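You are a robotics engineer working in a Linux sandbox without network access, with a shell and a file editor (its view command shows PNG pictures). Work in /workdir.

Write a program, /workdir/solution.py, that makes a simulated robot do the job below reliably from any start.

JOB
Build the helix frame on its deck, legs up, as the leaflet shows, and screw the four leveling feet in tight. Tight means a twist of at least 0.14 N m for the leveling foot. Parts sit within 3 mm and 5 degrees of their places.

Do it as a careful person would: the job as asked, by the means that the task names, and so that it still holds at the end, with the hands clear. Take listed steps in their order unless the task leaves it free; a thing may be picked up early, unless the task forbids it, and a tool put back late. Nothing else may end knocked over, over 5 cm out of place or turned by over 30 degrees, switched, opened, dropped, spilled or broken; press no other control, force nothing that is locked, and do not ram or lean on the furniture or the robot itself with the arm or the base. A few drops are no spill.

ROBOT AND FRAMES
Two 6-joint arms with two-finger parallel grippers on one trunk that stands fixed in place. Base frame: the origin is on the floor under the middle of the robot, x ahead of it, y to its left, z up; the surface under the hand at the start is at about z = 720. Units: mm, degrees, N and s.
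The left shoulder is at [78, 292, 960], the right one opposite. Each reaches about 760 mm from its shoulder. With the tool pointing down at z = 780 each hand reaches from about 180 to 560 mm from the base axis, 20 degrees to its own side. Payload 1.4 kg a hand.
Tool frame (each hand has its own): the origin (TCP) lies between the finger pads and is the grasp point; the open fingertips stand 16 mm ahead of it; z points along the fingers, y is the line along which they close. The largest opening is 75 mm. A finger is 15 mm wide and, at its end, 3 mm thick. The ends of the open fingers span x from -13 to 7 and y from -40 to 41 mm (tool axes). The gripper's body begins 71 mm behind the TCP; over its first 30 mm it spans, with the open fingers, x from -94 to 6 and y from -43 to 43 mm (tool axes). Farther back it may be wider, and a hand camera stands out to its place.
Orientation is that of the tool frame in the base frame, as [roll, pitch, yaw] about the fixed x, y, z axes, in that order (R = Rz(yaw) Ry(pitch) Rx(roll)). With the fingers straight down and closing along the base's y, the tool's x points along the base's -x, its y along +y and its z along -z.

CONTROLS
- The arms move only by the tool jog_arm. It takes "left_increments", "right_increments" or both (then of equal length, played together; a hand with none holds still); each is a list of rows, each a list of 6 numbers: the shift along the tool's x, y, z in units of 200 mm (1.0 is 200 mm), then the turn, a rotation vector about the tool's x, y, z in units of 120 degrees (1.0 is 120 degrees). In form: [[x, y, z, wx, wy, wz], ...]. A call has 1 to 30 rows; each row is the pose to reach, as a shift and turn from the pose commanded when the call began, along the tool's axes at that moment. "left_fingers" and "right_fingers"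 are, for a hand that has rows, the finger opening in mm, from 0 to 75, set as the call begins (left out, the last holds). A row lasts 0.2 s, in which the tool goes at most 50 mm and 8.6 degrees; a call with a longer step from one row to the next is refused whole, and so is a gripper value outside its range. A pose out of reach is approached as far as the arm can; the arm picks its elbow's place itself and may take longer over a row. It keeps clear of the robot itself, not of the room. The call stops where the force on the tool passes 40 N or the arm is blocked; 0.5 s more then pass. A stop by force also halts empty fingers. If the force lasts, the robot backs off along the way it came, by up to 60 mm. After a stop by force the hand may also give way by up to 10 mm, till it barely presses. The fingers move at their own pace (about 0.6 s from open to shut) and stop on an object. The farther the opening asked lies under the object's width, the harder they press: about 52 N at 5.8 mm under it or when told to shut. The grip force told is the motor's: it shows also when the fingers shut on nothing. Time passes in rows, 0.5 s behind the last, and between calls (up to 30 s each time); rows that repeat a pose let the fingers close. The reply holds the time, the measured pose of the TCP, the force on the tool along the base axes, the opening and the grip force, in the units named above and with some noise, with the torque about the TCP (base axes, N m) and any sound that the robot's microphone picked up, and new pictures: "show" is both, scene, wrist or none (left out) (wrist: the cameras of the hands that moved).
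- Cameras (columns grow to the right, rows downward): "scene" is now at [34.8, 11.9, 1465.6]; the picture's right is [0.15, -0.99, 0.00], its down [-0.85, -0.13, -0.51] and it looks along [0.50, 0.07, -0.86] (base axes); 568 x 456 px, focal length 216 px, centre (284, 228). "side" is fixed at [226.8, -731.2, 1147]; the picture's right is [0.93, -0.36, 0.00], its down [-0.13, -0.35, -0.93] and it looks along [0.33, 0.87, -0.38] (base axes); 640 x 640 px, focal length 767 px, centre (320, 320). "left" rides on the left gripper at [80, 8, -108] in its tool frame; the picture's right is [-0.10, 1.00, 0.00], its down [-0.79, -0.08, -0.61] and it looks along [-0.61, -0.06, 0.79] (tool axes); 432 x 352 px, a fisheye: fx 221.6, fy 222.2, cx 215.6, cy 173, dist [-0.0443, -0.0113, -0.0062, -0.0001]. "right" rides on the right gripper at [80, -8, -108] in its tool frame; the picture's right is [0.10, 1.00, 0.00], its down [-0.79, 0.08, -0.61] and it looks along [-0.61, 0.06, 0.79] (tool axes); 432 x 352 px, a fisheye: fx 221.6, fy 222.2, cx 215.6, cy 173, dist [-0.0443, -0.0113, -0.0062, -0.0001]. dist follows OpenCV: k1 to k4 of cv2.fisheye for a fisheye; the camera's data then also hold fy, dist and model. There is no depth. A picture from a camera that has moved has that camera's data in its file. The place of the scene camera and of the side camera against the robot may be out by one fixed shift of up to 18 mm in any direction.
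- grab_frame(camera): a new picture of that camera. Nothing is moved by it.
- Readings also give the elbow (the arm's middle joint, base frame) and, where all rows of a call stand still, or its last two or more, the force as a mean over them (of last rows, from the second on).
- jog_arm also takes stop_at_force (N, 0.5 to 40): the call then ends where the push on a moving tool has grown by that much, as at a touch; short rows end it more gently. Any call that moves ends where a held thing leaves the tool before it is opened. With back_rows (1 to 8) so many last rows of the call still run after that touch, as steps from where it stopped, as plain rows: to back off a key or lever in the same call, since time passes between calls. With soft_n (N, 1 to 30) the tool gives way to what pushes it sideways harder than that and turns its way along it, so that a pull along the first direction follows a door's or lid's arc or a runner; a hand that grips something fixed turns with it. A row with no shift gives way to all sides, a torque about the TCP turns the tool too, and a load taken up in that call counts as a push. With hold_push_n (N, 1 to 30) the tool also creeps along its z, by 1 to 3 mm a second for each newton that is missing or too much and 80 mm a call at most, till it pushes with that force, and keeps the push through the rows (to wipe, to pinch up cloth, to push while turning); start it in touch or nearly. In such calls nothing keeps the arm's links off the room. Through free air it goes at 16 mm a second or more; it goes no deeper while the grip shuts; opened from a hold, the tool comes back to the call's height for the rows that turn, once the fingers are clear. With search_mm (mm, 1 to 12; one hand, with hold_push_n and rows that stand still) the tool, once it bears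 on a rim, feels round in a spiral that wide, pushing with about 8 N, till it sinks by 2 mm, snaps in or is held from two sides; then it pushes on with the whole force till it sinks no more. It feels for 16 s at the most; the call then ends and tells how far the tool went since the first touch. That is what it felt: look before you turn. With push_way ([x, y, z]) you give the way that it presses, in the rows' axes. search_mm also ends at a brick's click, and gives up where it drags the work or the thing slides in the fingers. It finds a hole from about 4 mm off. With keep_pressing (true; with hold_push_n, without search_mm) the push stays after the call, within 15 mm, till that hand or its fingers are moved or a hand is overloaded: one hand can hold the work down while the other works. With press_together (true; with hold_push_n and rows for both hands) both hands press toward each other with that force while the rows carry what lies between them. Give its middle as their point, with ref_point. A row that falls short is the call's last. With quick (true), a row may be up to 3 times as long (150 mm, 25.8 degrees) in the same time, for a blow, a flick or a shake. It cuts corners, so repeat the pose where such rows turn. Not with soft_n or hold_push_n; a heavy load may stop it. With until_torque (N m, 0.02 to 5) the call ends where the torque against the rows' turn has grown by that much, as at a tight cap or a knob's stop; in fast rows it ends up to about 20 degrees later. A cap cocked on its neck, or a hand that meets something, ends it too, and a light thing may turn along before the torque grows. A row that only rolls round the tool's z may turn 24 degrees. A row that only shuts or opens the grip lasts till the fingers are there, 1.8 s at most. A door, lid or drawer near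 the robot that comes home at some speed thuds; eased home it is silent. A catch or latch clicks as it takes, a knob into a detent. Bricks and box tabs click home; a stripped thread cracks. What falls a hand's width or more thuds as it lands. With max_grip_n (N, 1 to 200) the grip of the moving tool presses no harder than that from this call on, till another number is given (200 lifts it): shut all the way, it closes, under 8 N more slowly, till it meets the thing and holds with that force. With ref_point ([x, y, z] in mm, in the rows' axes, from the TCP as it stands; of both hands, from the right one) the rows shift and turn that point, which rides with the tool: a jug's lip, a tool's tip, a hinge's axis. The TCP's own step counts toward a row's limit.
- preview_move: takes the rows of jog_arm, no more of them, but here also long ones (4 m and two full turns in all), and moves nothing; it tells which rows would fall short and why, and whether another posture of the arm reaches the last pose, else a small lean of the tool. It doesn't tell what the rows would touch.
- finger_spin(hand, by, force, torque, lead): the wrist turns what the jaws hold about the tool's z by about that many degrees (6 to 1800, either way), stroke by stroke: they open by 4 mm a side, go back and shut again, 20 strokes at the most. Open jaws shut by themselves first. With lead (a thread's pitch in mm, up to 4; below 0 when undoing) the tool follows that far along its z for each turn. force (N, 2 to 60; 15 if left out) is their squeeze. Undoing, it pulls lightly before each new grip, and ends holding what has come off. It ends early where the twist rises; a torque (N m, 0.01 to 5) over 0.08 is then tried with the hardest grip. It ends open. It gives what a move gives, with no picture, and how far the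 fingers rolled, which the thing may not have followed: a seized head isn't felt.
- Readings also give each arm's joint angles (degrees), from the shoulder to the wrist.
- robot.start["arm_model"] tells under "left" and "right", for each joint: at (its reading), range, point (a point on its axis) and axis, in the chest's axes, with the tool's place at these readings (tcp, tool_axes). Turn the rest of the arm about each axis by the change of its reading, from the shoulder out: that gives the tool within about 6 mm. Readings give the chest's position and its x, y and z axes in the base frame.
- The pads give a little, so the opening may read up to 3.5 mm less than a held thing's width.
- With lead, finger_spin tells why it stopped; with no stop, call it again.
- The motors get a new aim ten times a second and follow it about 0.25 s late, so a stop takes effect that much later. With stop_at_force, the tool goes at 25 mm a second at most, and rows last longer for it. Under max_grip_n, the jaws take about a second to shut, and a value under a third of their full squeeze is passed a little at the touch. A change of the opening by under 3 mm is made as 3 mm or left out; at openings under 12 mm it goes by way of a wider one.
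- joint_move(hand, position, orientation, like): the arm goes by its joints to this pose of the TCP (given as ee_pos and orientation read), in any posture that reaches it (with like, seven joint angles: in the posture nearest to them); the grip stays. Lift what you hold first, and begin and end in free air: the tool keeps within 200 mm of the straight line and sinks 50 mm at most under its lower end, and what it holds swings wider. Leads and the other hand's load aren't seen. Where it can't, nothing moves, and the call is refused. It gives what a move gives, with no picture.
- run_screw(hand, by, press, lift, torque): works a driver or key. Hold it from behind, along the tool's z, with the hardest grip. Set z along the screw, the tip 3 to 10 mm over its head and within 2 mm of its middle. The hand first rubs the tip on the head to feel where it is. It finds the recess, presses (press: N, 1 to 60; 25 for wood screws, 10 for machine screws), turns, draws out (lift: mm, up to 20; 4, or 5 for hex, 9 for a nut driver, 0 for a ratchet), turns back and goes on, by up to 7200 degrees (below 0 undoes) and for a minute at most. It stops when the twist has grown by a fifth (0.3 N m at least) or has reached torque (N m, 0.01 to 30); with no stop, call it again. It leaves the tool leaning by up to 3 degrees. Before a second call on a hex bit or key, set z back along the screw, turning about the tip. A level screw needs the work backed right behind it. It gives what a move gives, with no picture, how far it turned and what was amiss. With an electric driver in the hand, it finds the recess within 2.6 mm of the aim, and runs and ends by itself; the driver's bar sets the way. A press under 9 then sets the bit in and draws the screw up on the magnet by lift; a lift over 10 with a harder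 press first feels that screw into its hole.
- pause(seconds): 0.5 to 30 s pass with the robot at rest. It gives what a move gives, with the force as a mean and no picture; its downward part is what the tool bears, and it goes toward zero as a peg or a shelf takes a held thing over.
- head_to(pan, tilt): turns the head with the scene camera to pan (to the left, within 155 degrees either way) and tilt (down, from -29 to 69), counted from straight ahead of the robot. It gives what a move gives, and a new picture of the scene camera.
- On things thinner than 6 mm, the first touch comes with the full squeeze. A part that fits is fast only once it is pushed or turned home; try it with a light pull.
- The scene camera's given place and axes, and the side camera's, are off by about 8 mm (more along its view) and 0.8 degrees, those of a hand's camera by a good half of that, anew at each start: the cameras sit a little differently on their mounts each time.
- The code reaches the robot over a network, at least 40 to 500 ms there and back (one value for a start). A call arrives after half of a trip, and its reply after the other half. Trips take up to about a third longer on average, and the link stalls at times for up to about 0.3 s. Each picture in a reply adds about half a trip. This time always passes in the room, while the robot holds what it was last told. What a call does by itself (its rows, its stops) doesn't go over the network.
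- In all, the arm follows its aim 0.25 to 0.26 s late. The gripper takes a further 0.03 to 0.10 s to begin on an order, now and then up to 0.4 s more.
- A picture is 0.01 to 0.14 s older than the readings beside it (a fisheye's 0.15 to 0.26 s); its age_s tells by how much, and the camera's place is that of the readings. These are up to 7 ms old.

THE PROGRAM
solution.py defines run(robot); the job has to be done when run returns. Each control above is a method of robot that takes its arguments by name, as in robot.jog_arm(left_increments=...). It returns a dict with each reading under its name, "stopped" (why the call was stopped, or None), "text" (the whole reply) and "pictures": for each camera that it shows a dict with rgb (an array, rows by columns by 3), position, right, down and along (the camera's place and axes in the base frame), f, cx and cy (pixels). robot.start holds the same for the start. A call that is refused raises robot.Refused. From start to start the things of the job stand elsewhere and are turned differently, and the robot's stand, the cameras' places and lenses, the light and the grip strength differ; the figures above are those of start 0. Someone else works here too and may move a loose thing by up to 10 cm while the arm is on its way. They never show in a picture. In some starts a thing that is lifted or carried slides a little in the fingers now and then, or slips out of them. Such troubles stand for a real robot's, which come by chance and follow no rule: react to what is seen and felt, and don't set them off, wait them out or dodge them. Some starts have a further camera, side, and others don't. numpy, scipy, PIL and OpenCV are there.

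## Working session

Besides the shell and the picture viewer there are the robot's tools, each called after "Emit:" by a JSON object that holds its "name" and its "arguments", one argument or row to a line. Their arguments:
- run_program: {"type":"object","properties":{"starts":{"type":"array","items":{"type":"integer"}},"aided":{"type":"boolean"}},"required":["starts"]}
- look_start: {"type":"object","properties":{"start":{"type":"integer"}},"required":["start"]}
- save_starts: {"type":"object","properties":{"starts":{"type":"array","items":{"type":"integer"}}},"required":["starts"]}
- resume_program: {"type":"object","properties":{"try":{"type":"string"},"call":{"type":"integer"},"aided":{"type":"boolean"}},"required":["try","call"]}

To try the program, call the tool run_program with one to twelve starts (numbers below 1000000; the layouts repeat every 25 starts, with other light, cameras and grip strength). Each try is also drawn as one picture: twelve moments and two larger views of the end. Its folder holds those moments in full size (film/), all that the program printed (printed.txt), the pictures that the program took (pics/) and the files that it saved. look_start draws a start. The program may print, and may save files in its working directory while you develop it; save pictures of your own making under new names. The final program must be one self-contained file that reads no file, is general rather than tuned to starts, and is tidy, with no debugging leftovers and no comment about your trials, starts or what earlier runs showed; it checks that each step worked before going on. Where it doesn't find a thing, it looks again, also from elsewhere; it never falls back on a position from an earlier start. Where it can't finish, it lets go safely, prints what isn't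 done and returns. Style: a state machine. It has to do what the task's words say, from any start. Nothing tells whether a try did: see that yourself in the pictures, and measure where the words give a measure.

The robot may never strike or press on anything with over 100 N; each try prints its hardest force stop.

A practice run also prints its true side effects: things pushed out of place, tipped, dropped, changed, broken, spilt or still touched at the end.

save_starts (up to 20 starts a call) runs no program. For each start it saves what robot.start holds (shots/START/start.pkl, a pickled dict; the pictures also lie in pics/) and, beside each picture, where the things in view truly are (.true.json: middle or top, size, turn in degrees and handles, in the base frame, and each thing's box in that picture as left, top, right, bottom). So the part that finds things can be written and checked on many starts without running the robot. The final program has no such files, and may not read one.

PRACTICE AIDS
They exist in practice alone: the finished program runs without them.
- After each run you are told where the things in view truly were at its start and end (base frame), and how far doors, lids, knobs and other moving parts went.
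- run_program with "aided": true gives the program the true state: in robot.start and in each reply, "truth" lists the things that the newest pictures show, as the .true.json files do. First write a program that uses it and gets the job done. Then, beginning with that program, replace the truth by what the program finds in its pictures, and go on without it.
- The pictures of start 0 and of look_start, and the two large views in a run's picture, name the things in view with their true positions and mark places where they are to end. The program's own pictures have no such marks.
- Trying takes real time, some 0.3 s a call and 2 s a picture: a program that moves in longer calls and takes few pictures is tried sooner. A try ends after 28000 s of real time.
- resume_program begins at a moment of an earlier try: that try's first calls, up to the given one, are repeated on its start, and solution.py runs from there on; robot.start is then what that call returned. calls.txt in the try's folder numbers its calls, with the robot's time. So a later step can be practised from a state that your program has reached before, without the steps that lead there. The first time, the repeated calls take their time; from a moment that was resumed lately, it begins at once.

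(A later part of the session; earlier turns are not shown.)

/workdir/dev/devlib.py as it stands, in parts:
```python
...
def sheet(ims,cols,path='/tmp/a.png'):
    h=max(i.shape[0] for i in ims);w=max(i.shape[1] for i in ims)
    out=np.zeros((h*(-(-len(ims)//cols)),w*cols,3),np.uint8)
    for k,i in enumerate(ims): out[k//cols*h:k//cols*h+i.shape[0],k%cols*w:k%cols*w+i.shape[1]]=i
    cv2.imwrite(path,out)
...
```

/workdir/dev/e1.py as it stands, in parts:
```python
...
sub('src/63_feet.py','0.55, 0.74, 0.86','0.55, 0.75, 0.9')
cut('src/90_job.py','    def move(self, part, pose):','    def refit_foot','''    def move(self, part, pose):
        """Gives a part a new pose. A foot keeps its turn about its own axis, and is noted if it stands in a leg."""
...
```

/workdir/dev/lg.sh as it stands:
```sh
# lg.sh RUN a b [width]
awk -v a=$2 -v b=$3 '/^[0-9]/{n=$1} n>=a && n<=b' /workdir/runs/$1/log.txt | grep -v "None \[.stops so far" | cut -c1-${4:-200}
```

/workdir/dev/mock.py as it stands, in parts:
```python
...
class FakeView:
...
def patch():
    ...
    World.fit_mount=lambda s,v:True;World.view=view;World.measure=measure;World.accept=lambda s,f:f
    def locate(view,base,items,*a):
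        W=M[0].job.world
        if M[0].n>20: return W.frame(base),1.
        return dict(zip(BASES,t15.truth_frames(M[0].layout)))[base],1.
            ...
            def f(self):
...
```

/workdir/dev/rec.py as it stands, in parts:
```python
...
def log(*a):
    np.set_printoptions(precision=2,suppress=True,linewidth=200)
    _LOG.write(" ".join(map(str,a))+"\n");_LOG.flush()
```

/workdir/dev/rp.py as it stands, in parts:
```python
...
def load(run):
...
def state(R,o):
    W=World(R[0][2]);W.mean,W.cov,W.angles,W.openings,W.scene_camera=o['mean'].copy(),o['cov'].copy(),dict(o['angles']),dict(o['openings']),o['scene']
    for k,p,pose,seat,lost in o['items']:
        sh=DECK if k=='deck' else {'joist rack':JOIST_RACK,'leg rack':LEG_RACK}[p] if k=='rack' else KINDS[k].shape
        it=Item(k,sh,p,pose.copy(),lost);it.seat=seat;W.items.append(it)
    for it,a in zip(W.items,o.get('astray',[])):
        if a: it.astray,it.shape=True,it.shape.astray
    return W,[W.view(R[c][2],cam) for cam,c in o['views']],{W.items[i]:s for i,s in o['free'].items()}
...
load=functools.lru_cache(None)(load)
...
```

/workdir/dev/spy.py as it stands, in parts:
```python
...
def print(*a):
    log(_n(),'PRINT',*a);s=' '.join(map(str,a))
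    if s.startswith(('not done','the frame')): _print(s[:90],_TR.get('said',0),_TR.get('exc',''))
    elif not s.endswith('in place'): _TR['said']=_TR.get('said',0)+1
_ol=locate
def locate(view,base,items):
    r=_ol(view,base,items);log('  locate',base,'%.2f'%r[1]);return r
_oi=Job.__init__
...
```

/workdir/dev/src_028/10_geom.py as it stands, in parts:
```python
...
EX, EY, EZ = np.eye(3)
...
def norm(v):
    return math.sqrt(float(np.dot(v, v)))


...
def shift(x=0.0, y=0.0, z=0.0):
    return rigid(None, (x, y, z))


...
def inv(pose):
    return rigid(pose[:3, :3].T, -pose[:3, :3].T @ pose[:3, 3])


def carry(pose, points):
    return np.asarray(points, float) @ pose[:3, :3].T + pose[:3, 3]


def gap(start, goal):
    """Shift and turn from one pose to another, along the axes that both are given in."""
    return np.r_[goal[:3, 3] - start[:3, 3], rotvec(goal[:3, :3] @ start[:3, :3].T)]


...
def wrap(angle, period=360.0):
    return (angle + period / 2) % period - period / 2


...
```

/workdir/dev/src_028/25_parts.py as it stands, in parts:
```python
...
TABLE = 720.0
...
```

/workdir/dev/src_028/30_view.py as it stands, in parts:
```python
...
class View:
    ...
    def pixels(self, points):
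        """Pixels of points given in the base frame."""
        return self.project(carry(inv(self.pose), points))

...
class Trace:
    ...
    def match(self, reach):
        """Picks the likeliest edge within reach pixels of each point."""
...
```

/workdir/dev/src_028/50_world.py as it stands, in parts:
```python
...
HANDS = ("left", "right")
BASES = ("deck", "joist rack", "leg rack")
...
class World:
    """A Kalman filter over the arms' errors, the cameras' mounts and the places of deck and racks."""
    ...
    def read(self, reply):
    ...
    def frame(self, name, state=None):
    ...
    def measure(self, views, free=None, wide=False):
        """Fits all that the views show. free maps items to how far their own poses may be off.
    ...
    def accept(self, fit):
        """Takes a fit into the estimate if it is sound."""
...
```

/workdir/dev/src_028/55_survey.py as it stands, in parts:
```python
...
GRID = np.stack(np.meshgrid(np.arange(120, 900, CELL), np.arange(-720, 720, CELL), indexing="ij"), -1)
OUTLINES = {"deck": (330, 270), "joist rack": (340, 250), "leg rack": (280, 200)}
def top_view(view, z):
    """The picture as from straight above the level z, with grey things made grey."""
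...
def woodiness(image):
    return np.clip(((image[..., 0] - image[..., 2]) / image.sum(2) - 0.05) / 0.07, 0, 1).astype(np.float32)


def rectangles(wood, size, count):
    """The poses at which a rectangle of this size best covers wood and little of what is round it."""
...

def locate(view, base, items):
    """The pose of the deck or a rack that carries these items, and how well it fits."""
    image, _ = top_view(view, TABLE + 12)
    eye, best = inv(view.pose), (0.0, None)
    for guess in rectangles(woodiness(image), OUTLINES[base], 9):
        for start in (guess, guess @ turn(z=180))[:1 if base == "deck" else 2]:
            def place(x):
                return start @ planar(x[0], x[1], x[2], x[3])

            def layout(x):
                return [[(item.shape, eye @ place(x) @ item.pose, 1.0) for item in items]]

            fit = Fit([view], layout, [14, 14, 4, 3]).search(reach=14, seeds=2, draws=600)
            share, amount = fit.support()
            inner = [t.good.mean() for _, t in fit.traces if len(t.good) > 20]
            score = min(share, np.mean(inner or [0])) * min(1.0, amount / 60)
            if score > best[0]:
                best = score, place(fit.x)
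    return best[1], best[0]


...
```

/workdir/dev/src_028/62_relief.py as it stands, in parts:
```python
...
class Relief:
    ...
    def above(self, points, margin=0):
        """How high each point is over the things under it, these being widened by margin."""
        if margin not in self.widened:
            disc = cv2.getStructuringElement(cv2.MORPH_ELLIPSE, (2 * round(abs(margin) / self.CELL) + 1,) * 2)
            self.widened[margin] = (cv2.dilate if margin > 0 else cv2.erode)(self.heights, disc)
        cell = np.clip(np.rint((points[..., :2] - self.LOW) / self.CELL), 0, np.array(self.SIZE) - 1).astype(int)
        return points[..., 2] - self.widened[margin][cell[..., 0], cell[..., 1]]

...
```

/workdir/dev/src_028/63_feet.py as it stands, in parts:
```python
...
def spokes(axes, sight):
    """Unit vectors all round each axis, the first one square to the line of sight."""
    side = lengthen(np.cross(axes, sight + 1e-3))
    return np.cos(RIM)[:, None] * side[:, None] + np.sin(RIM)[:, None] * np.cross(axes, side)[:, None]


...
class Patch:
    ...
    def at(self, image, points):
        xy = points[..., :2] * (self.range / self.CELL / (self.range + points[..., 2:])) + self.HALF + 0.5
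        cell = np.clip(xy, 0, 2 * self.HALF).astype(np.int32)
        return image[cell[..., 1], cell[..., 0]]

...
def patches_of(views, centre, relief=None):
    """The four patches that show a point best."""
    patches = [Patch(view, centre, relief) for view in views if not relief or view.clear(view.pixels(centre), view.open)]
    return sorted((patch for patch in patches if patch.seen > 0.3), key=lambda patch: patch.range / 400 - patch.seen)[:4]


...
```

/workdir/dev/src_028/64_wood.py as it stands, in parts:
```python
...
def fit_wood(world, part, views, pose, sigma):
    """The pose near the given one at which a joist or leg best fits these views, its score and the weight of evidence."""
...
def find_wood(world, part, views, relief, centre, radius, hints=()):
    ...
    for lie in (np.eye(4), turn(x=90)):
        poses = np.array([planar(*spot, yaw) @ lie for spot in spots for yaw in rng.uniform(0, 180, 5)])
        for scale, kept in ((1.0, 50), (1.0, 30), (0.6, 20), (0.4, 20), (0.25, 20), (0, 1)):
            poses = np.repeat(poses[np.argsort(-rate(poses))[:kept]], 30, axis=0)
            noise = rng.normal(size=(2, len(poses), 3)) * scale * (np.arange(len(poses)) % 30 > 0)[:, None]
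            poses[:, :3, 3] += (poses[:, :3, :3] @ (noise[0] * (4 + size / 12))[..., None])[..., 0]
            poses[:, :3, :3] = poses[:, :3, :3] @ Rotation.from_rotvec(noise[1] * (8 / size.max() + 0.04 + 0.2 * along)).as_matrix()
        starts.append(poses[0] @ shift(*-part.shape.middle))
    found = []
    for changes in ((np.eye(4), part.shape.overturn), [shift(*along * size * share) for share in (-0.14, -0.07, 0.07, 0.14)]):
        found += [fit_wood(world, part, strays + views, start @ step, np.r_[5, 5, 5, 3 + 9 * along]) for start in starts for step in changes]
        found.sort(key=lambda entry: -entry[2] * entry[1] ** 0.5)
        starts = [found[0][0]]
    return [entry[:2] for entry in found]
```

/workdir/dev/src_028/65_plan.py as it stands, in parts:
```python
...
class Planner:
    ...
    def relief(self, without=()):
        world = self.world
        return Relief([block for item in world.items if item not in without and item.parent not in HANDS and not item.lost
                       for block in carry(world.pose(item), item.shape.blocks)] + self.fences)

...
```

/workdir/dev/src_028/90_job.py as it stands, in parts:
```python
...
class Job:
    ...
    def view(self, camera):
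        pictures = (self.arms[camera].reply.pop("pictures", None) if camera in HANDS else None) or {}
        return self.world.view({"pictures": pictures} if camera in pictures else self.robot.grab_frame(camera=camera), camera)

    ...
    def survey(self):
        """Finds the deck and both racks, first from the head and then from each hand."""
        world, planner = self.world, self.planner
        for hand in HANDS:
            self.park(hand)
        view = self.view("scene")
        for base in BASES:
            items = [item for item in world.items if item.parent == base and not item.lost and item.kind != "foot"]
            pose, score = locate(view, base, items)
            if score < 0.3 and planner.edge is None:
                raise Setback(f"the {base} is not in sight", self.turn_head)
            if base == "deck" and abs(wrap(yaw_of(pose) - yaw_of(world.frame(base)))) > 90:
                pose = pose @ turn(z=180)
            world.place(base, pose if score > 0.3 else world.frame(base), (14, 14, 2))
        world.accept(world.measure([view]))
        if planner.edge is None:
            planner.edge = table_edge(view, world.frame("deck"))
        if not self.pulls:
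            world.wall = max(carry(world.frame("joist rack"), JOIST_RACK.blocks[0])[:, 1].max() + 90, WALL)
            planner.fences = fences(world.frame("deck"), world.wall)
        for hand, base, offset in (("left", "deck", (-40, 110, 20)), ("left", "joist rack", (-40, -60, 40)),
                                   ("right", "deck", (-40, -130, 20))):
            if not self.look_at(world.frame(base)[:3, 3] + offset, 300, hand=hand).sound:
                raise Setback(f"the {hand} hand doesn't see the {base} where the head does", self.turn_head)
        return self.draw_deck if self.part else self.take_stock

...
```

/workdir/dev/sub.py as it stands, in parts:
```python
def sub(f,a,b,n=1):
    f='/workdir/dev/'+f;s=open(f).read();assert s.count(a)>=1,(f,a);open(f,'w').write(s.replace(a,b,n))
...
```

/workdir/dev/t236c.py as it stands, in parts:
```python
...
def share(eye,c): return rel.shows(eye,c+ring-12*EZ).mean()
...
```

View /tmp/a.png

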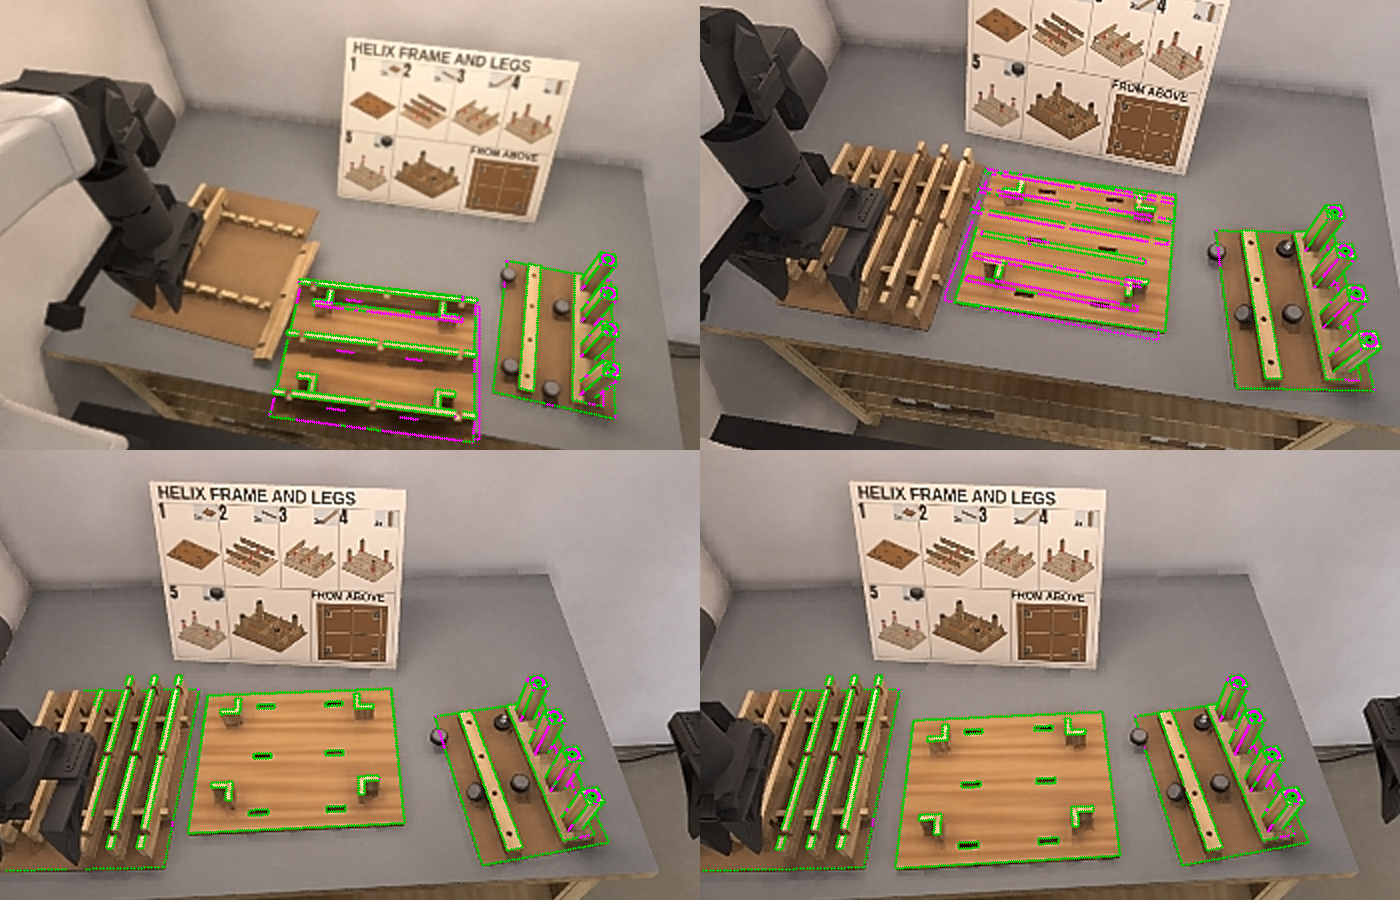

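```bash
cd /workdir/dev; cat > /tmp/e.py <<'EOF'
from sub import sub
sub('src/55_survey.py','''def locate(view, base, items):
    """The pose of the deck or a rack that carries these items, and how well it fits."""
    image, _ = top_view(view, TABLE + 12)
    eye, best = inv(view.pose), (0.0, None)
    for guess in rectangles(woodiness(image), OUTLINES[base], 9):
''','''def locate(view, base, items, last, rivals):
    """The pose of the deck or a rack that carries these items, and how well it fits. It keeps off the poses rivals."""
    image, clear = top_view(view, TABLE + 12)
    eye, best, wood = inv(view.pose), (0.0, None), np.where(clear, woodiness(image), np.float32(0.5))
    for rival in rivals:
        wood[np.linalg.norm(GRID - rival[:2, 3], axis=-1) < 125] = -1
    for guess in [*rectangles(wood, OUTLINES[base], 9), last]:
''')
sub('src/90_job.py','''        for base in BASES:
            items = [item''','''        for count, base in enumerate(BASES):
            items = [item''')
sub('src/90_job.py','''locate(view, base, items)''','''locate(view, base, items, world.frame(base), map(world.frame, BASES[:count]))''')
sub('src/64_wood.py','''        found.sort(key=lambda entry: -entry[2] * entry[1] ** 0.5)
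        starts = [found[0][0]]
''','''        found = [(pose, score * (relief.above(carry(pose, body + part.shape.middle)) < -3).mean().__lt__(0.5), weight) for pose, score, weight in found]
        found.sort(key=lambda entry: -entry[2] * entry[1] ** 0.5)
        starts = [found[0][0]]
''')
s=open('src/64_wood.py').read()
a=s.index('    found = []\n')
s=s[:a]+'''
    def refine(start):
        pose, score, weight = fit_wood(world, part, strays + views, start, np.r_[5, 5, 5, 3 + 9 * along])
        buried = relief.above(carry(pose, body + part.shape.middle)) < -3
        return pose, score * (buried.mean() < 0.5), weight

    found = []
    for changes in ((np.eye(4), part.shape.overturn), [shift(*along * size * share) for share in (-0.14, -0.07, 0.07, 0.14)]):
        found = sorted(found + [refine(start @ step) for start in starts for step in changes], key=lambda entry: -entry[2] * entry[1] ** 0.5)
        starts = [found[0][0]]
    return [entry[:2] for entry in found]
'''
open('src/64_wood.py','w').write(s)
sub('spy.py','''def locate(view,base,items):
    r=_ol(view,base,items)''','''def locate(view,base,items,*a):
    r=_ol(view,base,items,*a)''')
EOF
PYTHONPATH=. python3 - < /tmp/e.py; grep -n "locate" mock.py; cat > q3.py <<'EOF'
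from rp import *
import time
for d in (sorted(glob.glob('/workdir/runs/028_start*'))+sorted(glob.glob('/workdir/runs/025_start*')))[int(sys.argv[1])::2]:
    R,O=load(d);prev=None
    for k,o in enumerate(O):
        if o['views'][0][0]!='scene': continue
        W,V,F=state(R,o);ref=state(R,O[k+3])[0];Wp=state(R,O[k-1])[0] if k else World(R[0][2]);t0=time.process_time();out=[];got=[]
        for b in BASES:
            items=[i for i in W.items if i.parent==b and not i.lost and i.kind!='foot']
            p,s=locate(V[0],b,items,Wp.frame(b),got);got.append(p);g=gap(ref.frame(b),p)
            out.append('%.2f(%.0f,%.0f)'%(s,norm(g[:2]),wrap(g[5],180 if b=='deck' else 360)))
        print(d[-3:],o['n'],*out,'%.0fs'%(time.process_time()-t0),flush=True)
    load.cache_clear()
EOF
(python3 q3.py 0 > /tmp/m1.txt 2>&1 & python3 q3.py 1 > /tmp/m2.txt 2>&1; wait); paste /tmp/m1.txt /tmp/m2.txt
```

```text
76:    def locate(view,base,items,*a):
80:    G['locate']=locate;G['table_edge']=lambda v,d:t15.EDGE[M[0].layout]
250 5 1.00(6,-0) 0.92(6,-0) 0.72(10,0) 10s	251 5 0.98(9,1) 0.96(10,0) 0.62(14,0) 10s
250 111 0.83(1,-0) 0.36(324,-99) 0.81(1,-0) 9s	251 203 0.82(1,0) 0.93(2,-180) 0.78(0,0) 9s
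253 5 1.00(5,-0) 1.00(5,-0) 0.71(7,-0) 10s	251 543 0.78(1,0) 0.94(1,0) 0.98(1,-0) 9s
253 105 0.82(1,0) 0.98(0,0) 0.79(1,-0) 9s	255 5 1.00(2,-0) 0.52(79,-180) 0.78(1,-0) 9s
253 379 0.79(1,0) 0.95(2,0) 0.99(1,0) 8s	255 10 1.00(1,-0) 1.00(1,-0) 0.76(1,-0) 10s
257 5 1.00(6,0) 0.99(7,-0) 0.76(5,0) 9s	255 24 1.00(0,0) 0.99(1,0) 0.76(1,-0) 11s
257 413 0.79(1,0) 0.96(1,0) 1.00(2,0) 8s	255 223 0.88(1,0) 1.00(1,0) 0.80(1,-0) 8s
260 5 1.00(2,-0) 0.99(2,0) 0.77(4,-0) 10s	255 695 0.77(0,0) 1.00(1,0) 1.00(2,0) 8s
260 203 0.94(1,0) 0.95(1,-0) 0.79(2,0) 9s	259 5 1.00(3,0) 0.99(5,0) 0.80(3,0) 10s
260 379 0.89(0,0) 0.94(1,-0) 0.99(2,-0) 9s	259 223 0.86(1,0) 0.96(2,-0) 0.97(2,0) 7s
260 587 0.81(0,0) 0.96(1,-0) 1.00(2,-0) 9s	259 595 0.79(1,0) 0.96(1,0) 1.00(1,-0) 8s
260 596 0.81(1,0) 0.94(1,0) 1.00(2,-0) 8s	262 5 1.00(4,-0) 0.94(5,-0) 0.73(6,-0) 10s
264 5 1.00(8,-0) 0.98(6,-0) 0.75(8,-0) 10s	262 200 0.84(1,0) 0.99(2,-0) 0.79(2,0) 8s
264 182 0.86(1,-0) 0.97(1,0) 0.74(1,0) 8s	262 276 0.83(1,0) 1.00(2,-0) 0.97(2,-0) 8s
264 536 0.75(1,-0) 0.96(1,0) 0.97(2,0) 8s	266 5 0.99(5,-0) 0.93(2,-0) 0.65(8,-0) 10s
268 5 1.00(5,-0) 0.96(3,-0) 0.74(5,0) 11s	266 331 0.84(1,0) 0.97(2,0) 0.81(2,0) 8s
268 106 0.89(0,-0) 1.00(0,0) 0.77(1,-0) 9s	266 528 0.83(0,0) 0.97(2,0) 1.00(2,0) 8s
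204 5 1.00(6,0) 0.98(6,-0) 0.73(6,-0) 10s	273 5 1.00(5,0) 0.95(10,0) 0.73(4,0) 10s
208 5 1.00(4,0) 0.97(5,0) 0.72(2,-0) 10s	273 157 0.94(0,0) 0.83(2,-0) 0.78(0,0) 9s
210 5 1.00(2,-0) 0.99(2,0) 0.81(3,-0) 10s	273 388 0.88(0,-0) 0.81(1,-0) 1.00(1,0) 8s
215 5 1.00(7,-0) 0.99(8,0) 0.75(6,-0) 10s	205 5 1.00(7,-0) 0.98(4,-0) 0.74(8,-0) 10s
220 5 1.00(2,-0) 0.98(1,0) 0.61(11,-0) 10s	209 5 1.00(5,0) 0.98(8,0) 0.75(6,-0) 10s
222 5 1.00(4,0) 0.99(5,0) 0.95(5,-0) 10s	213 5 1.00(4,-0) 0.98(7,0) 0.77(6,-0) 10s
	217 5 1.00(9,-0) 0.99(10,0) 0.73(9,-0) 10s
	221 5 1.00(11,0) 0.97(10,0) 0.70(10,0) 10s
	226 5 1.00(7,-0) 0.99(5,0) 0.72(7,-0) 10s
```

```bash
cd /workdir/dev; sh lg.sh 028_start255 225 300 200 | grep -v "stops so far" | grep -v "look . *W ok.*inn \[[^]]*\]$" | grep -v "fit_wood\|== choose\|misfit" | head -50; echo; sh lg.sh 028_start266 340 470 200 | grep -v "stops so far" | grep -v "look . *W ok.*inn \[[^]]*\]$" | grep -v "fit_wood\|== choose\|misfit" | head -60
```

```text
227 == draw_deck t=647 cpu=70 tries=1.5 
  pull 302.0 [411.3 70.6] 91.1 [0.0 0.0 0.0]
227 == search t=647 cpu=70 tries=1.75 
237   moved leg [-44.7 118.8 -228.6 10.2 -124.0 -123.6] T est-true [0.9 0.2 0.1] z741 tilt 90/90
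237   examine leg True [439.9 61.4 741.5]
237 == take t=688 cpu=86 tries=2.0 leg right seat 0 stop 0 passed True score -8.0 grasp 137 w24.0 [-1.0 0.0 0.0 16.0 0.0 -85.0] axis [-0.1 1.0 0.0]
238 look r   ok 0.89/818 inn [0.9 0.9 0.4 -0.1 0.3 0.0] | leg 0.93/56 d[0.3 0.4 -0.0 -0.1 -0.2 0.2] T est-true [1.2 0.2 0.5] z741 tilt 90/90
239 look r   ok 0.80/596 inn [-1.8 -0.3 -0.4 -0.2 0.1 -0.3] | leg 0.74/42 d[0.0 0.0 0.0 0.0 -0.1 0.1] T est-true [1.3 0.2 0.6] z741 tilt 90/90
241   clasp True 22.8 err [0.6 -0.8 1.3 -0.2 0.0 -0.0]
242 == carry_on t=712 cpu=87 tries=2.25 leg right seat 0 stop 0 passed True score -1.6
242 == hand_over t=712 cpu=87 tries=2.25 
242   meeting ('[-0.3 0.8 -0.6 415.0 9.8 870.7]', np.int64(6), np.float64(24.0), '[0.4 -0.9 -0.2]')
246 look l +  ok 0.83/330 inn [1.0 -0.4 1.1 -0.3 -0.3 0.3] | leg 0.88/7 d[-0.0 0.0 0.0 0.0 0.0 -0.0] T est-true [1.4 -0.3 1.2] z887 tilt 35/35
248 look l + W ok 0.84/347 inn [0.3 1.2 -0.6 0.1 -0.4 -0.1] | leg 0.23/8 d[0.0 0.0 0.0 0.0 0.0 0.0] T est-true [1.4 -0.3 1.1] z887 tilt 35/35 vs [0]
249 PRINT the other hand doesn't see the leg where it should be
249 == carry_on t=736 cpu=91 tries=3.5 leg right seat 0 stop 0 passed True score -13.6
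249 == hand_over t=736 cpu=91 tries=3.5 
249   meeting ('[0.2 0.9 -0.4 384.9 -37.0 917.3]', np.int64(6), np.float64(24.0), '[0.2 -0.9 -0.3]')
254 look l +  ok 0.87/259 inn [0.2 -0.2 -1.5 -0.0 -0.4 0.1] | leg 0.83/2 d[-0.0 0.0 -0.0 0.0 0.0 0.0] T est-true [1.0 -0.5 1.4] z934 tilt 40/39
256 look l +  ok 0.88/236 inn [0.3 0.5 -0.8 0.1 -0.2 -0.0] | leg 0.00/0 d[0.0 0.0 0.0 0.0 0.0 0.0] T est-true [0.1 -0.4 1.4] z934 tilt 40/39
257 PRINT the other hand doesn't see the leg where it should be
257 == carry_on t=761 cpu=94 tries=4.75 leg right seat 0 stop 0 passed True score -25.6
257 == hand_over t=761 cpu=94 tries=4.75 
257   meeting ('[-0.2 0.8 -0.6 400.9 -108.1 871.5]', np.int64(6), np.float64(24.0), '[0.2 -1.0 -0.2]')
262 look l +  ok 0.91/237 inn [0.6 -1.6 -1.4 -0.5 -0.1 0.1] | leg 0.86/9 d[-0.0 0.1 0.0 0.1 0.1 0.0] T est-true [1.8 0.1 1.0] z888 tilt 36/35
264 look l +  ok 0.75/202 inn [0.2 -0.2 -0.4 -0.1 -0.0 0.0] | leg 0.00/0 d[0.0 0.0 0.0 0.0 0.0 0.0] T est-true [1.9 0.1 1.2] z888 tilt 36/35
265 PRINT the other hand doesn't see the leg where it should be
265 == carry_on t=787 cpu=97 tries=6.0 leg right seat 0 stop 0 passed True score -37.6
265 == hand_over t=787 cpu=97 tries=6.0 
265   meeting ('[0.2 0.9 -0.3 334.6 11.9 862.5]', np.int64(6), np.float64(24.0), '[0.1 -0.9 -0.4]')
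270 look l +  ok 0.87/417 inn [0.9 0.3 0.2 -0.0 -0.3 0.3] | leg 1.00/8 d[-0.0 0.0 -0.0 -0.0 0.0 0.0] T est-true [1.1 0.7 1.9] z884 tilt 29/29
272 look l +  ok 0.84/377 inn [-0.2 0.2 -0.3 -0.0 -0.2 -0.0] | leg 0.00/0 d[0.0 0.0 0.0 0.0 0.0 0.0] T est-true [1.2 -0.3 1.0] z885 tilt 29/29
273 PRINT the other hand doesn't see the leg where it should be
273 == carry_on t=813 cpu=101 tries=7.25 leg right seat 0 stop None passed False score -44.0
273 == lay_down t=813 cpu=101 tries=7.25 
275 look r   ok 0.87/1114 inn [2.4 0.7 0.9 -0.0 0.2 -0.1]
279 == study t=835 cpu=102 tries=7.5 
282   moved leg [-100.5 0.3 -2.8 -1.6 -3.6 178.1] T est-true [0.8 0.8 0.1] z732 tilt 90/90
282   examine leg True [467.0 -159.1 734.6]
282 == take t=844 cpu=107 tries=7.75 leg right seat 0 stop 0 passed False score 0.9 grasp 45 w24.0 [-0.7 0.0 -0.7 16.0 0.0 -15.0] axis [-1.0 0.0 -0.0]
283 look r   ok 0.76/775 inn [-1.1 -0.7 -0.7 -0.3 -0.1 0.1] | leg 0.54/34 d[0.4 -0.4 -0.0 0.1 0.4 0.1] T est-true [0.9 0.1 0.1] z732 tilt 90/90
284 look r   ok 0.79/346 inn [-0.3 -0.5 -0.2 -0.1 -0.2 0.0] | leg 0.28/14 d[0.0 0.0 0.0 0.0 0.0 0.0] T est-true [1.0 -0.0 0.1] z732 tilt 90/90
286   clasp True 23.1 err [1.4 1.1 0.6 0.4 -0.4 0.1]
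287 == carry_on t=866 cpu=108 tries=8.0 leg right seat 0 stop 0 passed False score 16.6
287 == bring t=866 cpu=108 tries=8.0 
290 look r +  ok 0.84/905 inn [-1.3 -0.5 0.4 0.1 -0.3 0.2] | leg 0.41/53 d[0.6 -0.0 -0.9 0.0 0.1 -0.0] T est-true [1.3 -0.4 -1.2] z847 tilt 179/1 vs [18]
292 PRINT the leg lies otherwise in the fingers than thought
292 == carry_on t=876 cpu=114 tries=9.25 leg right seat 0 stop 0 passed True score -1.6
292 == hand_over t=876 cpu=114 tries=9.25 
292   meeting ('[-0.0 0.9 -0.4 288.9 21.4 872.1]', np.int64(14), np.float64(24.0), '[-0.0 -0.8 -0.6]')

343   moved leg [12.3 19.3 -171.0 -107.0 15.2 -14.8] T est-true [1.7 -1.1 0.6] z746 tilt 73/107
343   examine leg True [472.3 -175.0 731.9]
343 == take t=1005 cpu=98 tries=2.0 leg right seat 0 stop 0 passed True score -4.0 grasp 475 w24.0 [0.0 1.0 0.3 -0.0 -16.0 -85.0] axis [0.3 0.9 -0.3]
344 look r   ok 0.90/770 inn [1.7 0.8 0.2 -0.3 0.0 0.1] | leg 0.92/41 d[-0.1 -0.1 0.0 -0.4 -0.1 0.0] T est-true [1.5 -0.7 1.0] z746 tilt 73/108
345 look r   ok 0.81/510 inn [0.1 0.4 -0.4 -0.1 -0.0 -0.1] | leg 0.91/35 d[0.0 0.1 0.0 -0.1 -0.0 0.0] T est-true [1.6 -0.5 1.0] z746 tilt 73/108
347   clasp True 23.3 err [0.2 -0.2 -1.0 -0.1 -0.0 -0.2]
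348 == carry_on t=1031 cpu=99 tries=2.25 leg right seat 0 stop 0 passed True score -1.6
348 == hand_over t=1031 cpu=99 tries=2.25 
348   meeting ('[-0.2 0.7 -0.7 424.2 -96.7 849.9]', np.int64(6), np.float64(24.0), '[0.4 -0.7 -0.6]')
352 look l +  ok 0.84/837 inn [-0.2 -0.8 -1.8 -0.6 -0.2 0.1] | leg 0.41/47 d[-0.0 -0.1 -0.1 0.1 0.0 -0.0] T est-true [1.0 -0.7 -0.5] z851 tilt 115/66 vs [13]
354 look l +  ok 0.84/747 inn [-0.4 -0.4 -1.5 -0.2 -0.1 -0.1] | leg 0.43/47 d[-0.0 0.1 0.5 0.1 0.0 -0.0] T est-true [0.3 -0.4 -0.3] z851 tilt 115/66 vs [22]
357   clasp True 23.1 err [0.0 -0.2 -1.3 -0.1 -0.3 0.1]
360 == carry_on t=1072 cpu=108 tries=2.5 leg left seat 0 stop 0 passed False score 21.0
360 == bring t=1072 cpu=108 tries=2.5 
363 look l +  ok 0.92/587 inn [0.8 -1.2 1.2 -0.5 -0.3 0.1] | leg 0.79/63 d[-0.1 -0.1 -0.3 -0.1 -0.1 0.0] T est-true [1.5 0.5 1.3] z848 tilt 179/1
365 == seat t=1081 cpu=110 tries=2.5 
368 look l +  ok 0.90/595 inn [-1.1 1.6 -0.4 -0.1 -0.1 -0.1] | leg 0.77/63 d[0.2 0.0 -0.0 0.0 -0.2 0.0] T est-true [-0.2 0.2 0.3] z830 tilt 179/0
373 look l +  ok 0.81/501 inn [0.1 -0.2 0.7 -0.3 -0.2 -0.0] | leg 0.72/28 d[-0.2 -0.0 0.0 0.0 0.2 0.0] T est-true [-0.1 0.4 0.1] z779 tilt 179/1
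373 == let_go t=1102 cpu=111 tries=2.5 
377 look l + W ok 0.81/676 inn [0.5 -0.1 -0.3 -0.2 -0.1 0.1] | leg 0.38/74 d[0.0 0.0 0.0 0.0 0.0 0.0] T est-true [-0.1 1.5 0.0] z779 tilt 180/0 vs [61]
377 == study t=1108 cpu=112 tries=2.75 
381   examine leg False [473.4 -109.2 829.0]
381 PRINT the leg is not where it was
381 == search t=1121 cpu=114 tries=4.0 
389   moved leg [0.7 0.1 -101.4 -179.4 5.2 0.2] T est-true [0.8 1.1 -1.4] z779 tilt 180/179
389   examine leg True [474.3 -107.9 727.9]
389 == take t=1154 cpu=130 tries=4.25 leg left seat 0 stop 0 passed True score -2.3 grasp 88 w24.0 [-0.7 0.0 0.7 10.0 0.0 -62.0] axis [-0.0 0.0 -1.0]
393 look l   ok 0.88/721 inn [0.5 -0.3 0.9 -0.4 -0.2 0.2] | leg 0.75/32 d[0.2 -0.1 0.0 -0.1 -0.3 -0.1] T est-true [0.6 1.6 -1.5] z779 tilt 180/180
394 look l   ok 0.85/604 inn [-0.3 1.5 -0.1 -0.1 -0.4 -0.1] | leg 0.83/24 d[-0.1 0.2 -0.0 -0.0 0.0 0.0] T est-true [0.7 1.5 -1.5] z779 tilt 180/180
395   clasp True 23.1 err [-0.3 -1.1 0.7 0.2 0.0 -0.0]
396 == carry_on t=1180 cpu=130 tries=4.5 leg left seat 0 stop 0 passed True score 4.3
396 == hand_over t=1180 cpu=130 tries=4.5 
396   meeting ('[-0.2 -0.8 -0.6 332.4 80.0 935.5]', np.int64(3), np.float64(24.0), '[0.2 1.0 -0.1]')
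400 look r +  ok 0.83/216 inn [-1.9 -0.2 -1.5 -0.4 0.4 0.1] | leg 0.87/23 d[0.1 -0.1 -0.5 -0.0 -0.0 -0.0] T est-true [-1.8 -1.2 0.9] z924 tilt 84/84 vs [24]
403 look r +  ok 0.78/216 inn [-0.0 0.7 -1.2 -0.0 0.2 0.2] | leg 0.89/24 d[0.0 -0.0 -0.1 0.0 -0.0 -0.0] T est-true [-1.9 -1.2 1.0] z924 tilt 84/84
405   clasp True 23.3 err [-0.6 -1.5 -1.2 -0.0 0.5 -0.0]
408 == carry_on t=1222 cpu=133 tries=4.75 leg right seat 0 stop 0 passed False score 21.0
408 == bring t=1222 cpu=133 tries=4.75 
411 look r + W ok 0.87/980 inn [-0.6 0.6 0.6 -0.2 0.0 -0.4] | leg 0.60/57 d[-0.8 0.0 -8.2 0.0 8.5 -0.0] T est-true [-0.5 0.0 -8.6] z846 tilt 9/9 vs [15]
413 PRINT the leg lies otherwise in the fingers than thought
413 == carry_on t=1231 cpu=138 tries=6.0 leg right seat 0 stop 0 passed True score -1.6
413 == hand_over t=1231 cpu=138 tries=6.0 
413   meeting ('[0.3 0.9 -0.1 401.7 50.4 909.8]', np.int64(410), np.float64(24.0), '[-0.1 -0.8 -0.6]')
418 look l + W ok 0.79/773 inn [1.0 -0.9 1.1 -0.2 0.3 0.2] | leg 0.51/51 d[4.8 -0.1 -8.4 -0.1 2.7 0.0] T est-true [-0.7 -0.9 0.3] z902 tilt 82/98 vs [29]
420 look l +  ok 0.79/699 inn [1.0 -0.3 -0.3 0.0 0.1 0.1] | leg 0.89/41 d[-0.0 -0.0 -0.8 0.0 0.2 0.0] T est-true [-1.2 -1.5 0.5] z902 tilt 82/98
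422   clasp True 23.1 err [0.2 -0.4 -0.1 0.2 -0.0 0.2]
425 == carry_on t=1280 cpu=144 tries=6.25 leg left seat 0 stop 0 passed False score 21.0
425 == bring t=1280 cpu=144 tries=6.25 
428 look l +  ok 0.87/507 inn [0.9 -1.4 -1.3 -0.4 -0.2 -0.2] | leg 0.78/47 d[-0.1 -0.3 0.3 -0.0 0.1 -0.0] T est-true [0.3 0.9 -0.2] z846 tilt 179/1 vs [44]
430 == seat t=1290 cpu=147 tries=6.25 
432 look l +  ok 0.86/522 inn [0.2 -0.3 -0.9 -0.1 -0.2 -0.0] | leg 0.76/44 d[0.0 -0.1 -0.1 -0.0 -0.0 -0.0] T est-true [0.3 0.8 -0.5] z828 tilt 179/0
437 look l +  ok 0.82/465 inn [0.0 -0.2 -0.9 -0.3 -0.2 -0.1] | leg 0.79/21 d[0.0 -0.2 -0.1 -0.1 -0.1 0.0] T est-true [-0.4 1.0 -0.6] z779 tilt 179/0
437 == let_go t=1306 cpu=148 tries=6.25 
441 look l + W ok 0.83/625 inn [0.9 -0.8 -1.8 -0.1 -0.2 -0.1] | leg 0.43/47 d[-0.0 0.2 -1.7 -0.3 0.1 0.0] T est-true [-0.1 0.6 -1.7] z779 tilt 180/0 vs [39]
441 == study t=1313 cpu=149 tries=6.5 
445   examine leg False [473.3 -108.2 827.3]
445 PRINT the leg is not where it was
445 == search t=1328 cpu=151 tries=7.75 
453   moved leg [0.3 -0.7 -100.1 130.9 123.6 -0.5] T est-true [0.8 0.8 -1.7] z779 tilt 180/180
453   examine leg True [474.1 -108.7 727.4]
```

```bash
cd /workdir/dev; cat > q4.py <<'EOF'
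from rp import *
R,O=load('028_start266')
for n in (119,123,151,180,208):
    o=next(o for o in O if o['n']==n and o['free']);W,V,F=state(R,o);part=list(F)[0];before=part.pose
    across=abs(part.pose[1,:3]);slid=np.r_[(1,0.4,0.8)*(1-across),0.5*across];out=[]
    for name,start,sig,wide in [('t',before,.25+slid,False),('w',before,.25+8*slid,True)]+[(f'x{x}',before@shift(x=x),.25+8*slid,True) for x in (-8,8)]+[(f'tx{x}',before@shift(x=x),.25+2*slid,False) for x in (-10,-5,5,10)]:
        part.pose=start;f=W.measure(V,{part:sig},wide);m,c=W.mean.copy(),W.cov.copy();W.accept(f);out.append(f'{name} {f.share[part]:.2f}/{f.amount[part]:.0f} {(inv(before)@part.pose)[0,3]:.1f}');W.mean,W.cov=m,c
    print(n,' | '.join(out))
ims=[]
for run,ns in (('028_start266',(363,377,411,428,441)),('028_start255',(290,))):
    R,O=load(run)
    for n in ns:
        o=next(o for o in O if o['n']==n and o['free']);W,V,F=state(R,o);part=list(F)[0];W.accept(W.measure(V,F,True))
        for v in V:
            c=v.pixels(W.pose(part)[:3,3]);im=cv2.resize(cv2.getRectSubPix(np.ascontiguousarray(v.rgb[:,:,::-1]),(80,80),tuple(map(float,c))),None,fx=2,fy=2);cv2.putText(im,str(n),(2,12),0,.4,(0,255,255),1);ims.append(im)
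sheet(ims,6)
EOF
python3 q4.py; sed -n '/def measure/,/def fit_mount/p' src/50_world.py
```

```text
119 t 0.21/32 0.0 | w 0.43/114 7.0 | x-8 0.53/143 -0.5 | x8 0.42/112 7.1 | tx-10 0.09/14 -10.0 | tx-5 0.22/33 -5.0 | tx5 0.27/41 5.0 | tx10 0.15/23 10.0
123 t 0.53/84 0.1 | w 0.52/83 0.1 | x-8 0.75/117 -7.5 | x8 0.52/83 0.2 | tx-10 0.76/118 -7.6 | tx-5 0.73/114 -7.4 | tx5 0.51/82 2.9 | tx10 0.51/82 11.6
151 t 0.54/85 -0.5 | w 0.55/87 -0.9 | x-8 0.71/110 -7.9 | x8 0.50/80 11.1 | tx-10 0.72/111 -8.0 | tx-5 0.72/112 -7.6 | tx5 0.52/83 2.7 | tx10 0.50/80 10.9
180 t 0.61/97 0.6 | w 0.61/96 1.7 | x-8 0.84/129 -6.5 | x8 0.84/129 -6.4 | tx-10 0.84/129 -6.7 | tx-5 0.84/129 -6.4 | tx5 0.60/96 3.2 | tx10 0.59/94 12.1
208 t 0.58/92 0.2 | w 0.58/92 0.4 | x-8 0.78/120 -7.2 | x8 0.57/90 0.7 | tx-10 0.78/119 -7.4 | tx-5 0.78/119 -7.1 | tx5 0.55/88 2.6 | tx10 0.50/80 12.0
    def measure(self, views, free=None, wide=False):
        """Fits all that the views show. free maps items to how far their own poses may be off.

        Returns the fit, with the share and the amount of each item's edges that were found.
        """
        free = free or {}
        casts = [self._cast(view, free) for view in views]
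        names = sorted({view.camera + " camera" for view in views} | {role[0].parent for cast in casts for role in cast})
        poses = [self.frame(name) for name in names]
        link = self._sensitivity(names)
        variance, modes = np.linalg.eigh(link @ self.cov @ link.T)
        modes, variance = modes[:, variance > 1e-5], variance[variance > 1e-5]
        count, root = len(variance), modes * np.sqrt(variance)

        def own_pose(item, x):
            if item not in free:
                return item.pose
            at = count + 6 * list(free).index(item)
            return item.pose @ twist(x[at:at + 6] * np.asarray(free[item]))

        def layout(x):
            frames = dict(zip(names, map(nudge, poses, (root @ x[:count]).reshape(-1, 6))))
            eyes = [inv(frames[view.camera + " camera"]) for view in views]
            return [[(shape, eye @ frames[item.parent] @ own_pose(item, x), weight) for item, shape, weight in cast]
                    for eye, cast in zip(eyes, casts)]

        fit = Fit(views, layout, np.ones(count + 6 * len(free)))
        if wide or fit.refine().support(view=0)[0] < 0.72:
            fit.x[:] = 0
            fit.search(1.3, 30 if wide else 16)
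        (share, amount), (joint_share, joint_amount) = fit.support(view=0), fit.support()
        fit.sound = share > 0.55 and amount > 60 or share > 0.45 and joint_share > 0.65 and joint_amount > 150
        fit.share, fit.amount = {}, {}
        for item in self.items:
            traces = [t for v, t in fit.traces if casts[v][t.index][0] is item]
            fit.amount[item] = sum((t.trust * t.good).sum() for t in traces)
            fit.share[item] = fit.amount[item] / (sum(t.trust.sum() for t in traces) + 1e-6)
        fit.gain = self.cov @ link.T @ modes / np.sqrt(variance)
        fit.poses = {item: own_pose(item, fit.x) for item in free if fit.share[item] > 0.4}
        return fit

    def accept(self, fit):
        """Takes a fit into the estimate if it is sound."""
        if fit.sound:
            count = fit.gain.shape[1]
            self.mean += fit.gain @ fit.x[:count]
            self.cov += fit.gain @ (np.linalg.inv(fit.normal)[:count, :count] - np.eye(count)) @ fit.gain.T
            for item, pose in fit.poses.items():
                item.pose = pose
            for view in fit.views:
                view.pose = self.frame(view.camera + " camera")
            for base in BASES:
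                self.loosen(base, (0.3, 0.3, 0.06))
        return fit
```

View /tmp/a.png

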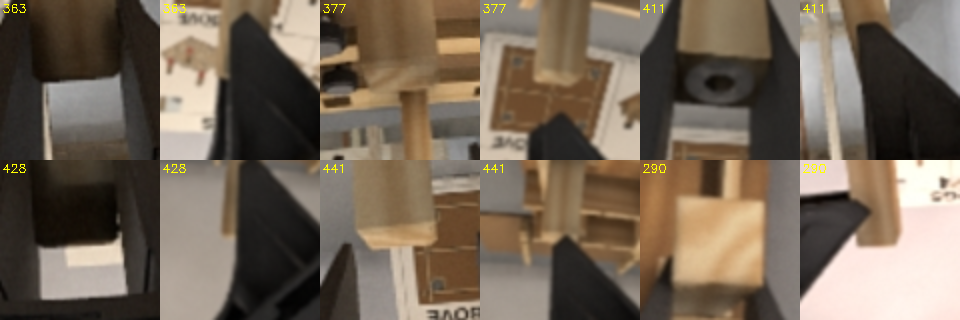

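```bash
cd /workdir/dev; cat > /tmp/e.py <<'EOF'
from sub import sub
s=open('src/64_wood.py').read()
s+='''

def looks_plain(views, pose):
    """Whether these views show the top of a leg without the dark hole of its insert."""
    ring, contrasts = 6.7 * spokes(pose[None, :3, 2], EX + EY)[0], []
    for patch in patches_of(views, pose[:3, 3]):
        insert, hole = (patch.at(patch.shine, scale * ring @ patch.axes) for scale in (1, 0.25))
        if patch.axes[:, 2] @ pose[:3, 2] < -0.3 and np.isfinite(hole + insert).mean() > 0.6:
            contrasts.append(np.nanmedian(insert) - np.nanmedian(hole))
    return contrasts
'''
open('src/64_wood.py','w').write(s)
EOF
PYTHONPATH=. python3 - < /tmp/e.py; cat > q5.py <<'EOF'
from rp import *
import re
for d in sorted(glob.glob('/workdir/runs/028_start*'))[int(sys.argv[1])::2]:
    R,O=load(d);L=open(d+'/log.txt').read().split('\n');out=[];st=None;done=set()
    for l in L:
        if ' == ' in l[:10]: st=l.split()[2]
        m=re.match(r'(\d+) look .*\| leg .* tilt (\d+)/(\d+)',l)
        if m and st=='bring' and m[1] not in done:
            done.add(m[1]);n=int(m[1]);k=max(k for k,o in enumerate(O) if o['n']==n);W,V,F=state(R,O[k]);part=next(i for i in W.items if i.kind=='leg' and i.parent in HANDS)
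            nxt=state(R,O[k+1])[0];p2=nxt.items[W.items.index(part)].pose
            part.pose=p2 if (p2[:3,2]@part.pose[:3,2])>0 else p2@part.shape.overturn
            W.accept(W.measure(V))
            out.append(f"{m[2]}:"+','.join('%.2f'%c for c in looks_plain(V,W.pose(part))))
    print(d[-3:],*out,flush=True);load.cache_clear()
EOF
(python3 q5.py 0 > /tmp/m1.txt 2>&1 & python3 q5.py 1 > /tmp/m2.txt 2>&1; wait); cat /tmp/m1.txt /tmp/m2.txt; sh lg.sh 028_start260 560 690 170 | grep -v "stops so far" | grep -E "==|PRINT|moved|clasp|find_feet" | grep -v "== choose" | cut -c1-170| head -50
```

```text
250
Traceback (most recent call last):
  File "/workdir/dev/q5.py", line 9, in <module>
    done.add(m[1]);n=int(m[1]);k=max(k for k,o in enumerate(O) if o['n']==n);W,V,F=state(R,O[k]);part=next(i for i in W.items if i.kind=='leg' and i.parent in HANDS)
                                                                                                      ~~~~^^^^^^^^^^^^^^^^^^^^^^^^^^^^^^^^^^^^^^^^^^^^^^^^^^^^^^^^^^^
StopIteration
Traceback (most recent call last):
  File "/workdir/dev/q5.py", line 9, in <module>
    done.add(m[1]);n=int(m[1]);k=max(k for k,o in enumerate(O) if o['n']==n);W,V,F=state(R,O[k]);part=next(i for i in W.items if i.kind=='leg' and i.parent in HANDS)
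                                                                                                      ~~~~^^^^^^^^^^^^^^^^^^^^^^^^^^^^^^^^^^^^^^^^^^^^^^^^^^^^^^^^^^^
StopIteration
576 == tighten t=1701 cpu=150 tries=0.75 
585   moved foot [0.0 0.0 -0.3 0.0 0.0 0.0] T est-true [-0.5 -1.1 -0.6] z830 tilt 0/0
585 PRINT foot 4 is in place
585 PRINT no foot can be taken
585 == survey t=1714 cpu=150 tries=5.25 
591 == draw_deck t=1739 cpu=157 tries=5.25 
591 == study t=1739 cpu=157 tries=5.5 
594   moved foot [-0.4 -0.4 0.1 -1.3 0.0 -0.9] T est-true [-0.7 0.3 0.8] z740 tilt 48/50
594 PRINT no foot can be taken
594 == survey t=1754 cpu=158 tries=10.75 
600 == draw_deck t=1775 cpu=164 tries=10.75 
600 == study t=1775 cpu=164 tries=11.0 
603   moved foot [0.4 0.3 0.0 2.6 1.3 0.5] T est-true [-0.4 0.8 0.6] z740 tilt 48/48
603 == take t=1785 cpu=167 tries=11.25 foot right seat 0 stop None passed False score -85.6 grasp 1215 w0.0 [-0.8 -0.2 -0.5 17.5 4.7 8.7] axis [-0.4 0.6 0.7]
604   moved foot [0.4 -0.6 -0.5 0.1 -0.3 0.3] T est-true [0.0 0.2 0.0] z740 tilt 48/48
606   clasp False 0.0 err [-0.7 -0.0 -1.3 -0.0 -0.0 -0.2]
608 PRINT the fingers missed the foot
608 == study t=1803 cpu=167 tries=12.5 
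613 PRINT the foot is not where it was
613 == search t=1816 cpu=169 tries=13.75 
    find_feet 5 [309.5 -145.6 742.6] 190 1.02[323.6 -142.6 744.6] 0.72[226.5 -108.3 771.9] 0.69[478.3 -190.8 765.0] 0.65[236.1 -180.1 771.4] 0.63[237.1 -159.4 744.0] 0.53
631 == search t=1902 cpu=185 tries=14.0 
    find_feet 7 [309.6 -145.3 742.6] 270 0.95[510.9 -184.5 835.7] 0.93[325.0 -142.9 744.4] 0.60[235.4 -158.3 773.7] 0.54[224.5 -65.5 763.6] 0.54[365.6 -93.5 743.9] 0.53[2
641   moved foot [15.8 2.1 1.0 -1.8 27.4 -25.5] T est-true [-1.0 -1.2 0.8] z740 tilt 48/45
641 == take t=1951 cpu=198 tries=14.25 foot right seat 0 stop 0 passed False score -1.9 grasp 185 w30.0 [-0.6 -0.4 -0.7 5.8 3.4 8.8] axis [0.2 0.7 0.7]
642   moved foot [-0.1 1.1 -0.5 -0.1 0.5 -0.4] T est-true [-1.2 -0.1 0.4] z740 tilt 48/45
645   clasp True 28.3 err [-0.9 -0.2 -0.9 -0.1 -0.1 0.0]
646 == carry_on t=1972 cpu=199 tries=14.5 foot right seat 0 stop 0 passed False score 21.0
646 == bring t=1972 cpu=199 tries=14.5 
651   moved foot [-0.5 0.8 -1.5 1.9 1.1 0.0] T est-true [-0.1 1.0 -1.3] z877 tilt 4/1
651 == seat t=1982 cpu=200 tries=14.5 
653   moved foot [-0.4 0.4 0.0 0.6 0.7 -0.0] T est-true [-0.5 1.4 -1.7] z853 tilt 5/1
658   moved foot [-0.1 0.2 0.3 -0.4 -0.2 -0.0] T est-true [-1.0 2.2 -1.8] z846 tilt 6/0
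665   moved foot [0.0 -0.1 0.7 0.4 0.4 0.0] T est-true [-1.2 1.9 -1.4] z847 tilt 5/1
672   moved foot [0.0 -0.0 -0.1 -0.1 -0.0 -0.0] T est-true [-1.3 2.3 -1.2] z847 tilt 6/0
675   moved foot [-0.0 0.2 -0.5 -0.4 -0.1 -0.0] T est-true [-1.4 2.0 -1.6] z842 tilt 5/1
678 PRINT the foot didn't go home
678 == carry_on t=2057 cpu=203 tries=15.75 foot right seat 0 stop 0 passed False score 9.0
678 == bring t=2057 cpu=203 tries=15.75 
682   moved foot [0.4 -0.5 -0.1 -0.7 -0.6 -0.0] T est-true [-0.2 1.7 -1.8] z877 tilt 5/1
682 == seat t=2068 cpu=205 tries=15.75 
684   moved foot [-0.4 0.4 0.0 0.5 0.6 0.0] T est-true [-1.4 2.0 -2.1] z854 tilt 5/1
689   moved foot [-0.2 0.4 -0.7 -0.0 0.0 0.0] T est-true [-1.5 1.9 -2.1] z846 tilt 5/0
```

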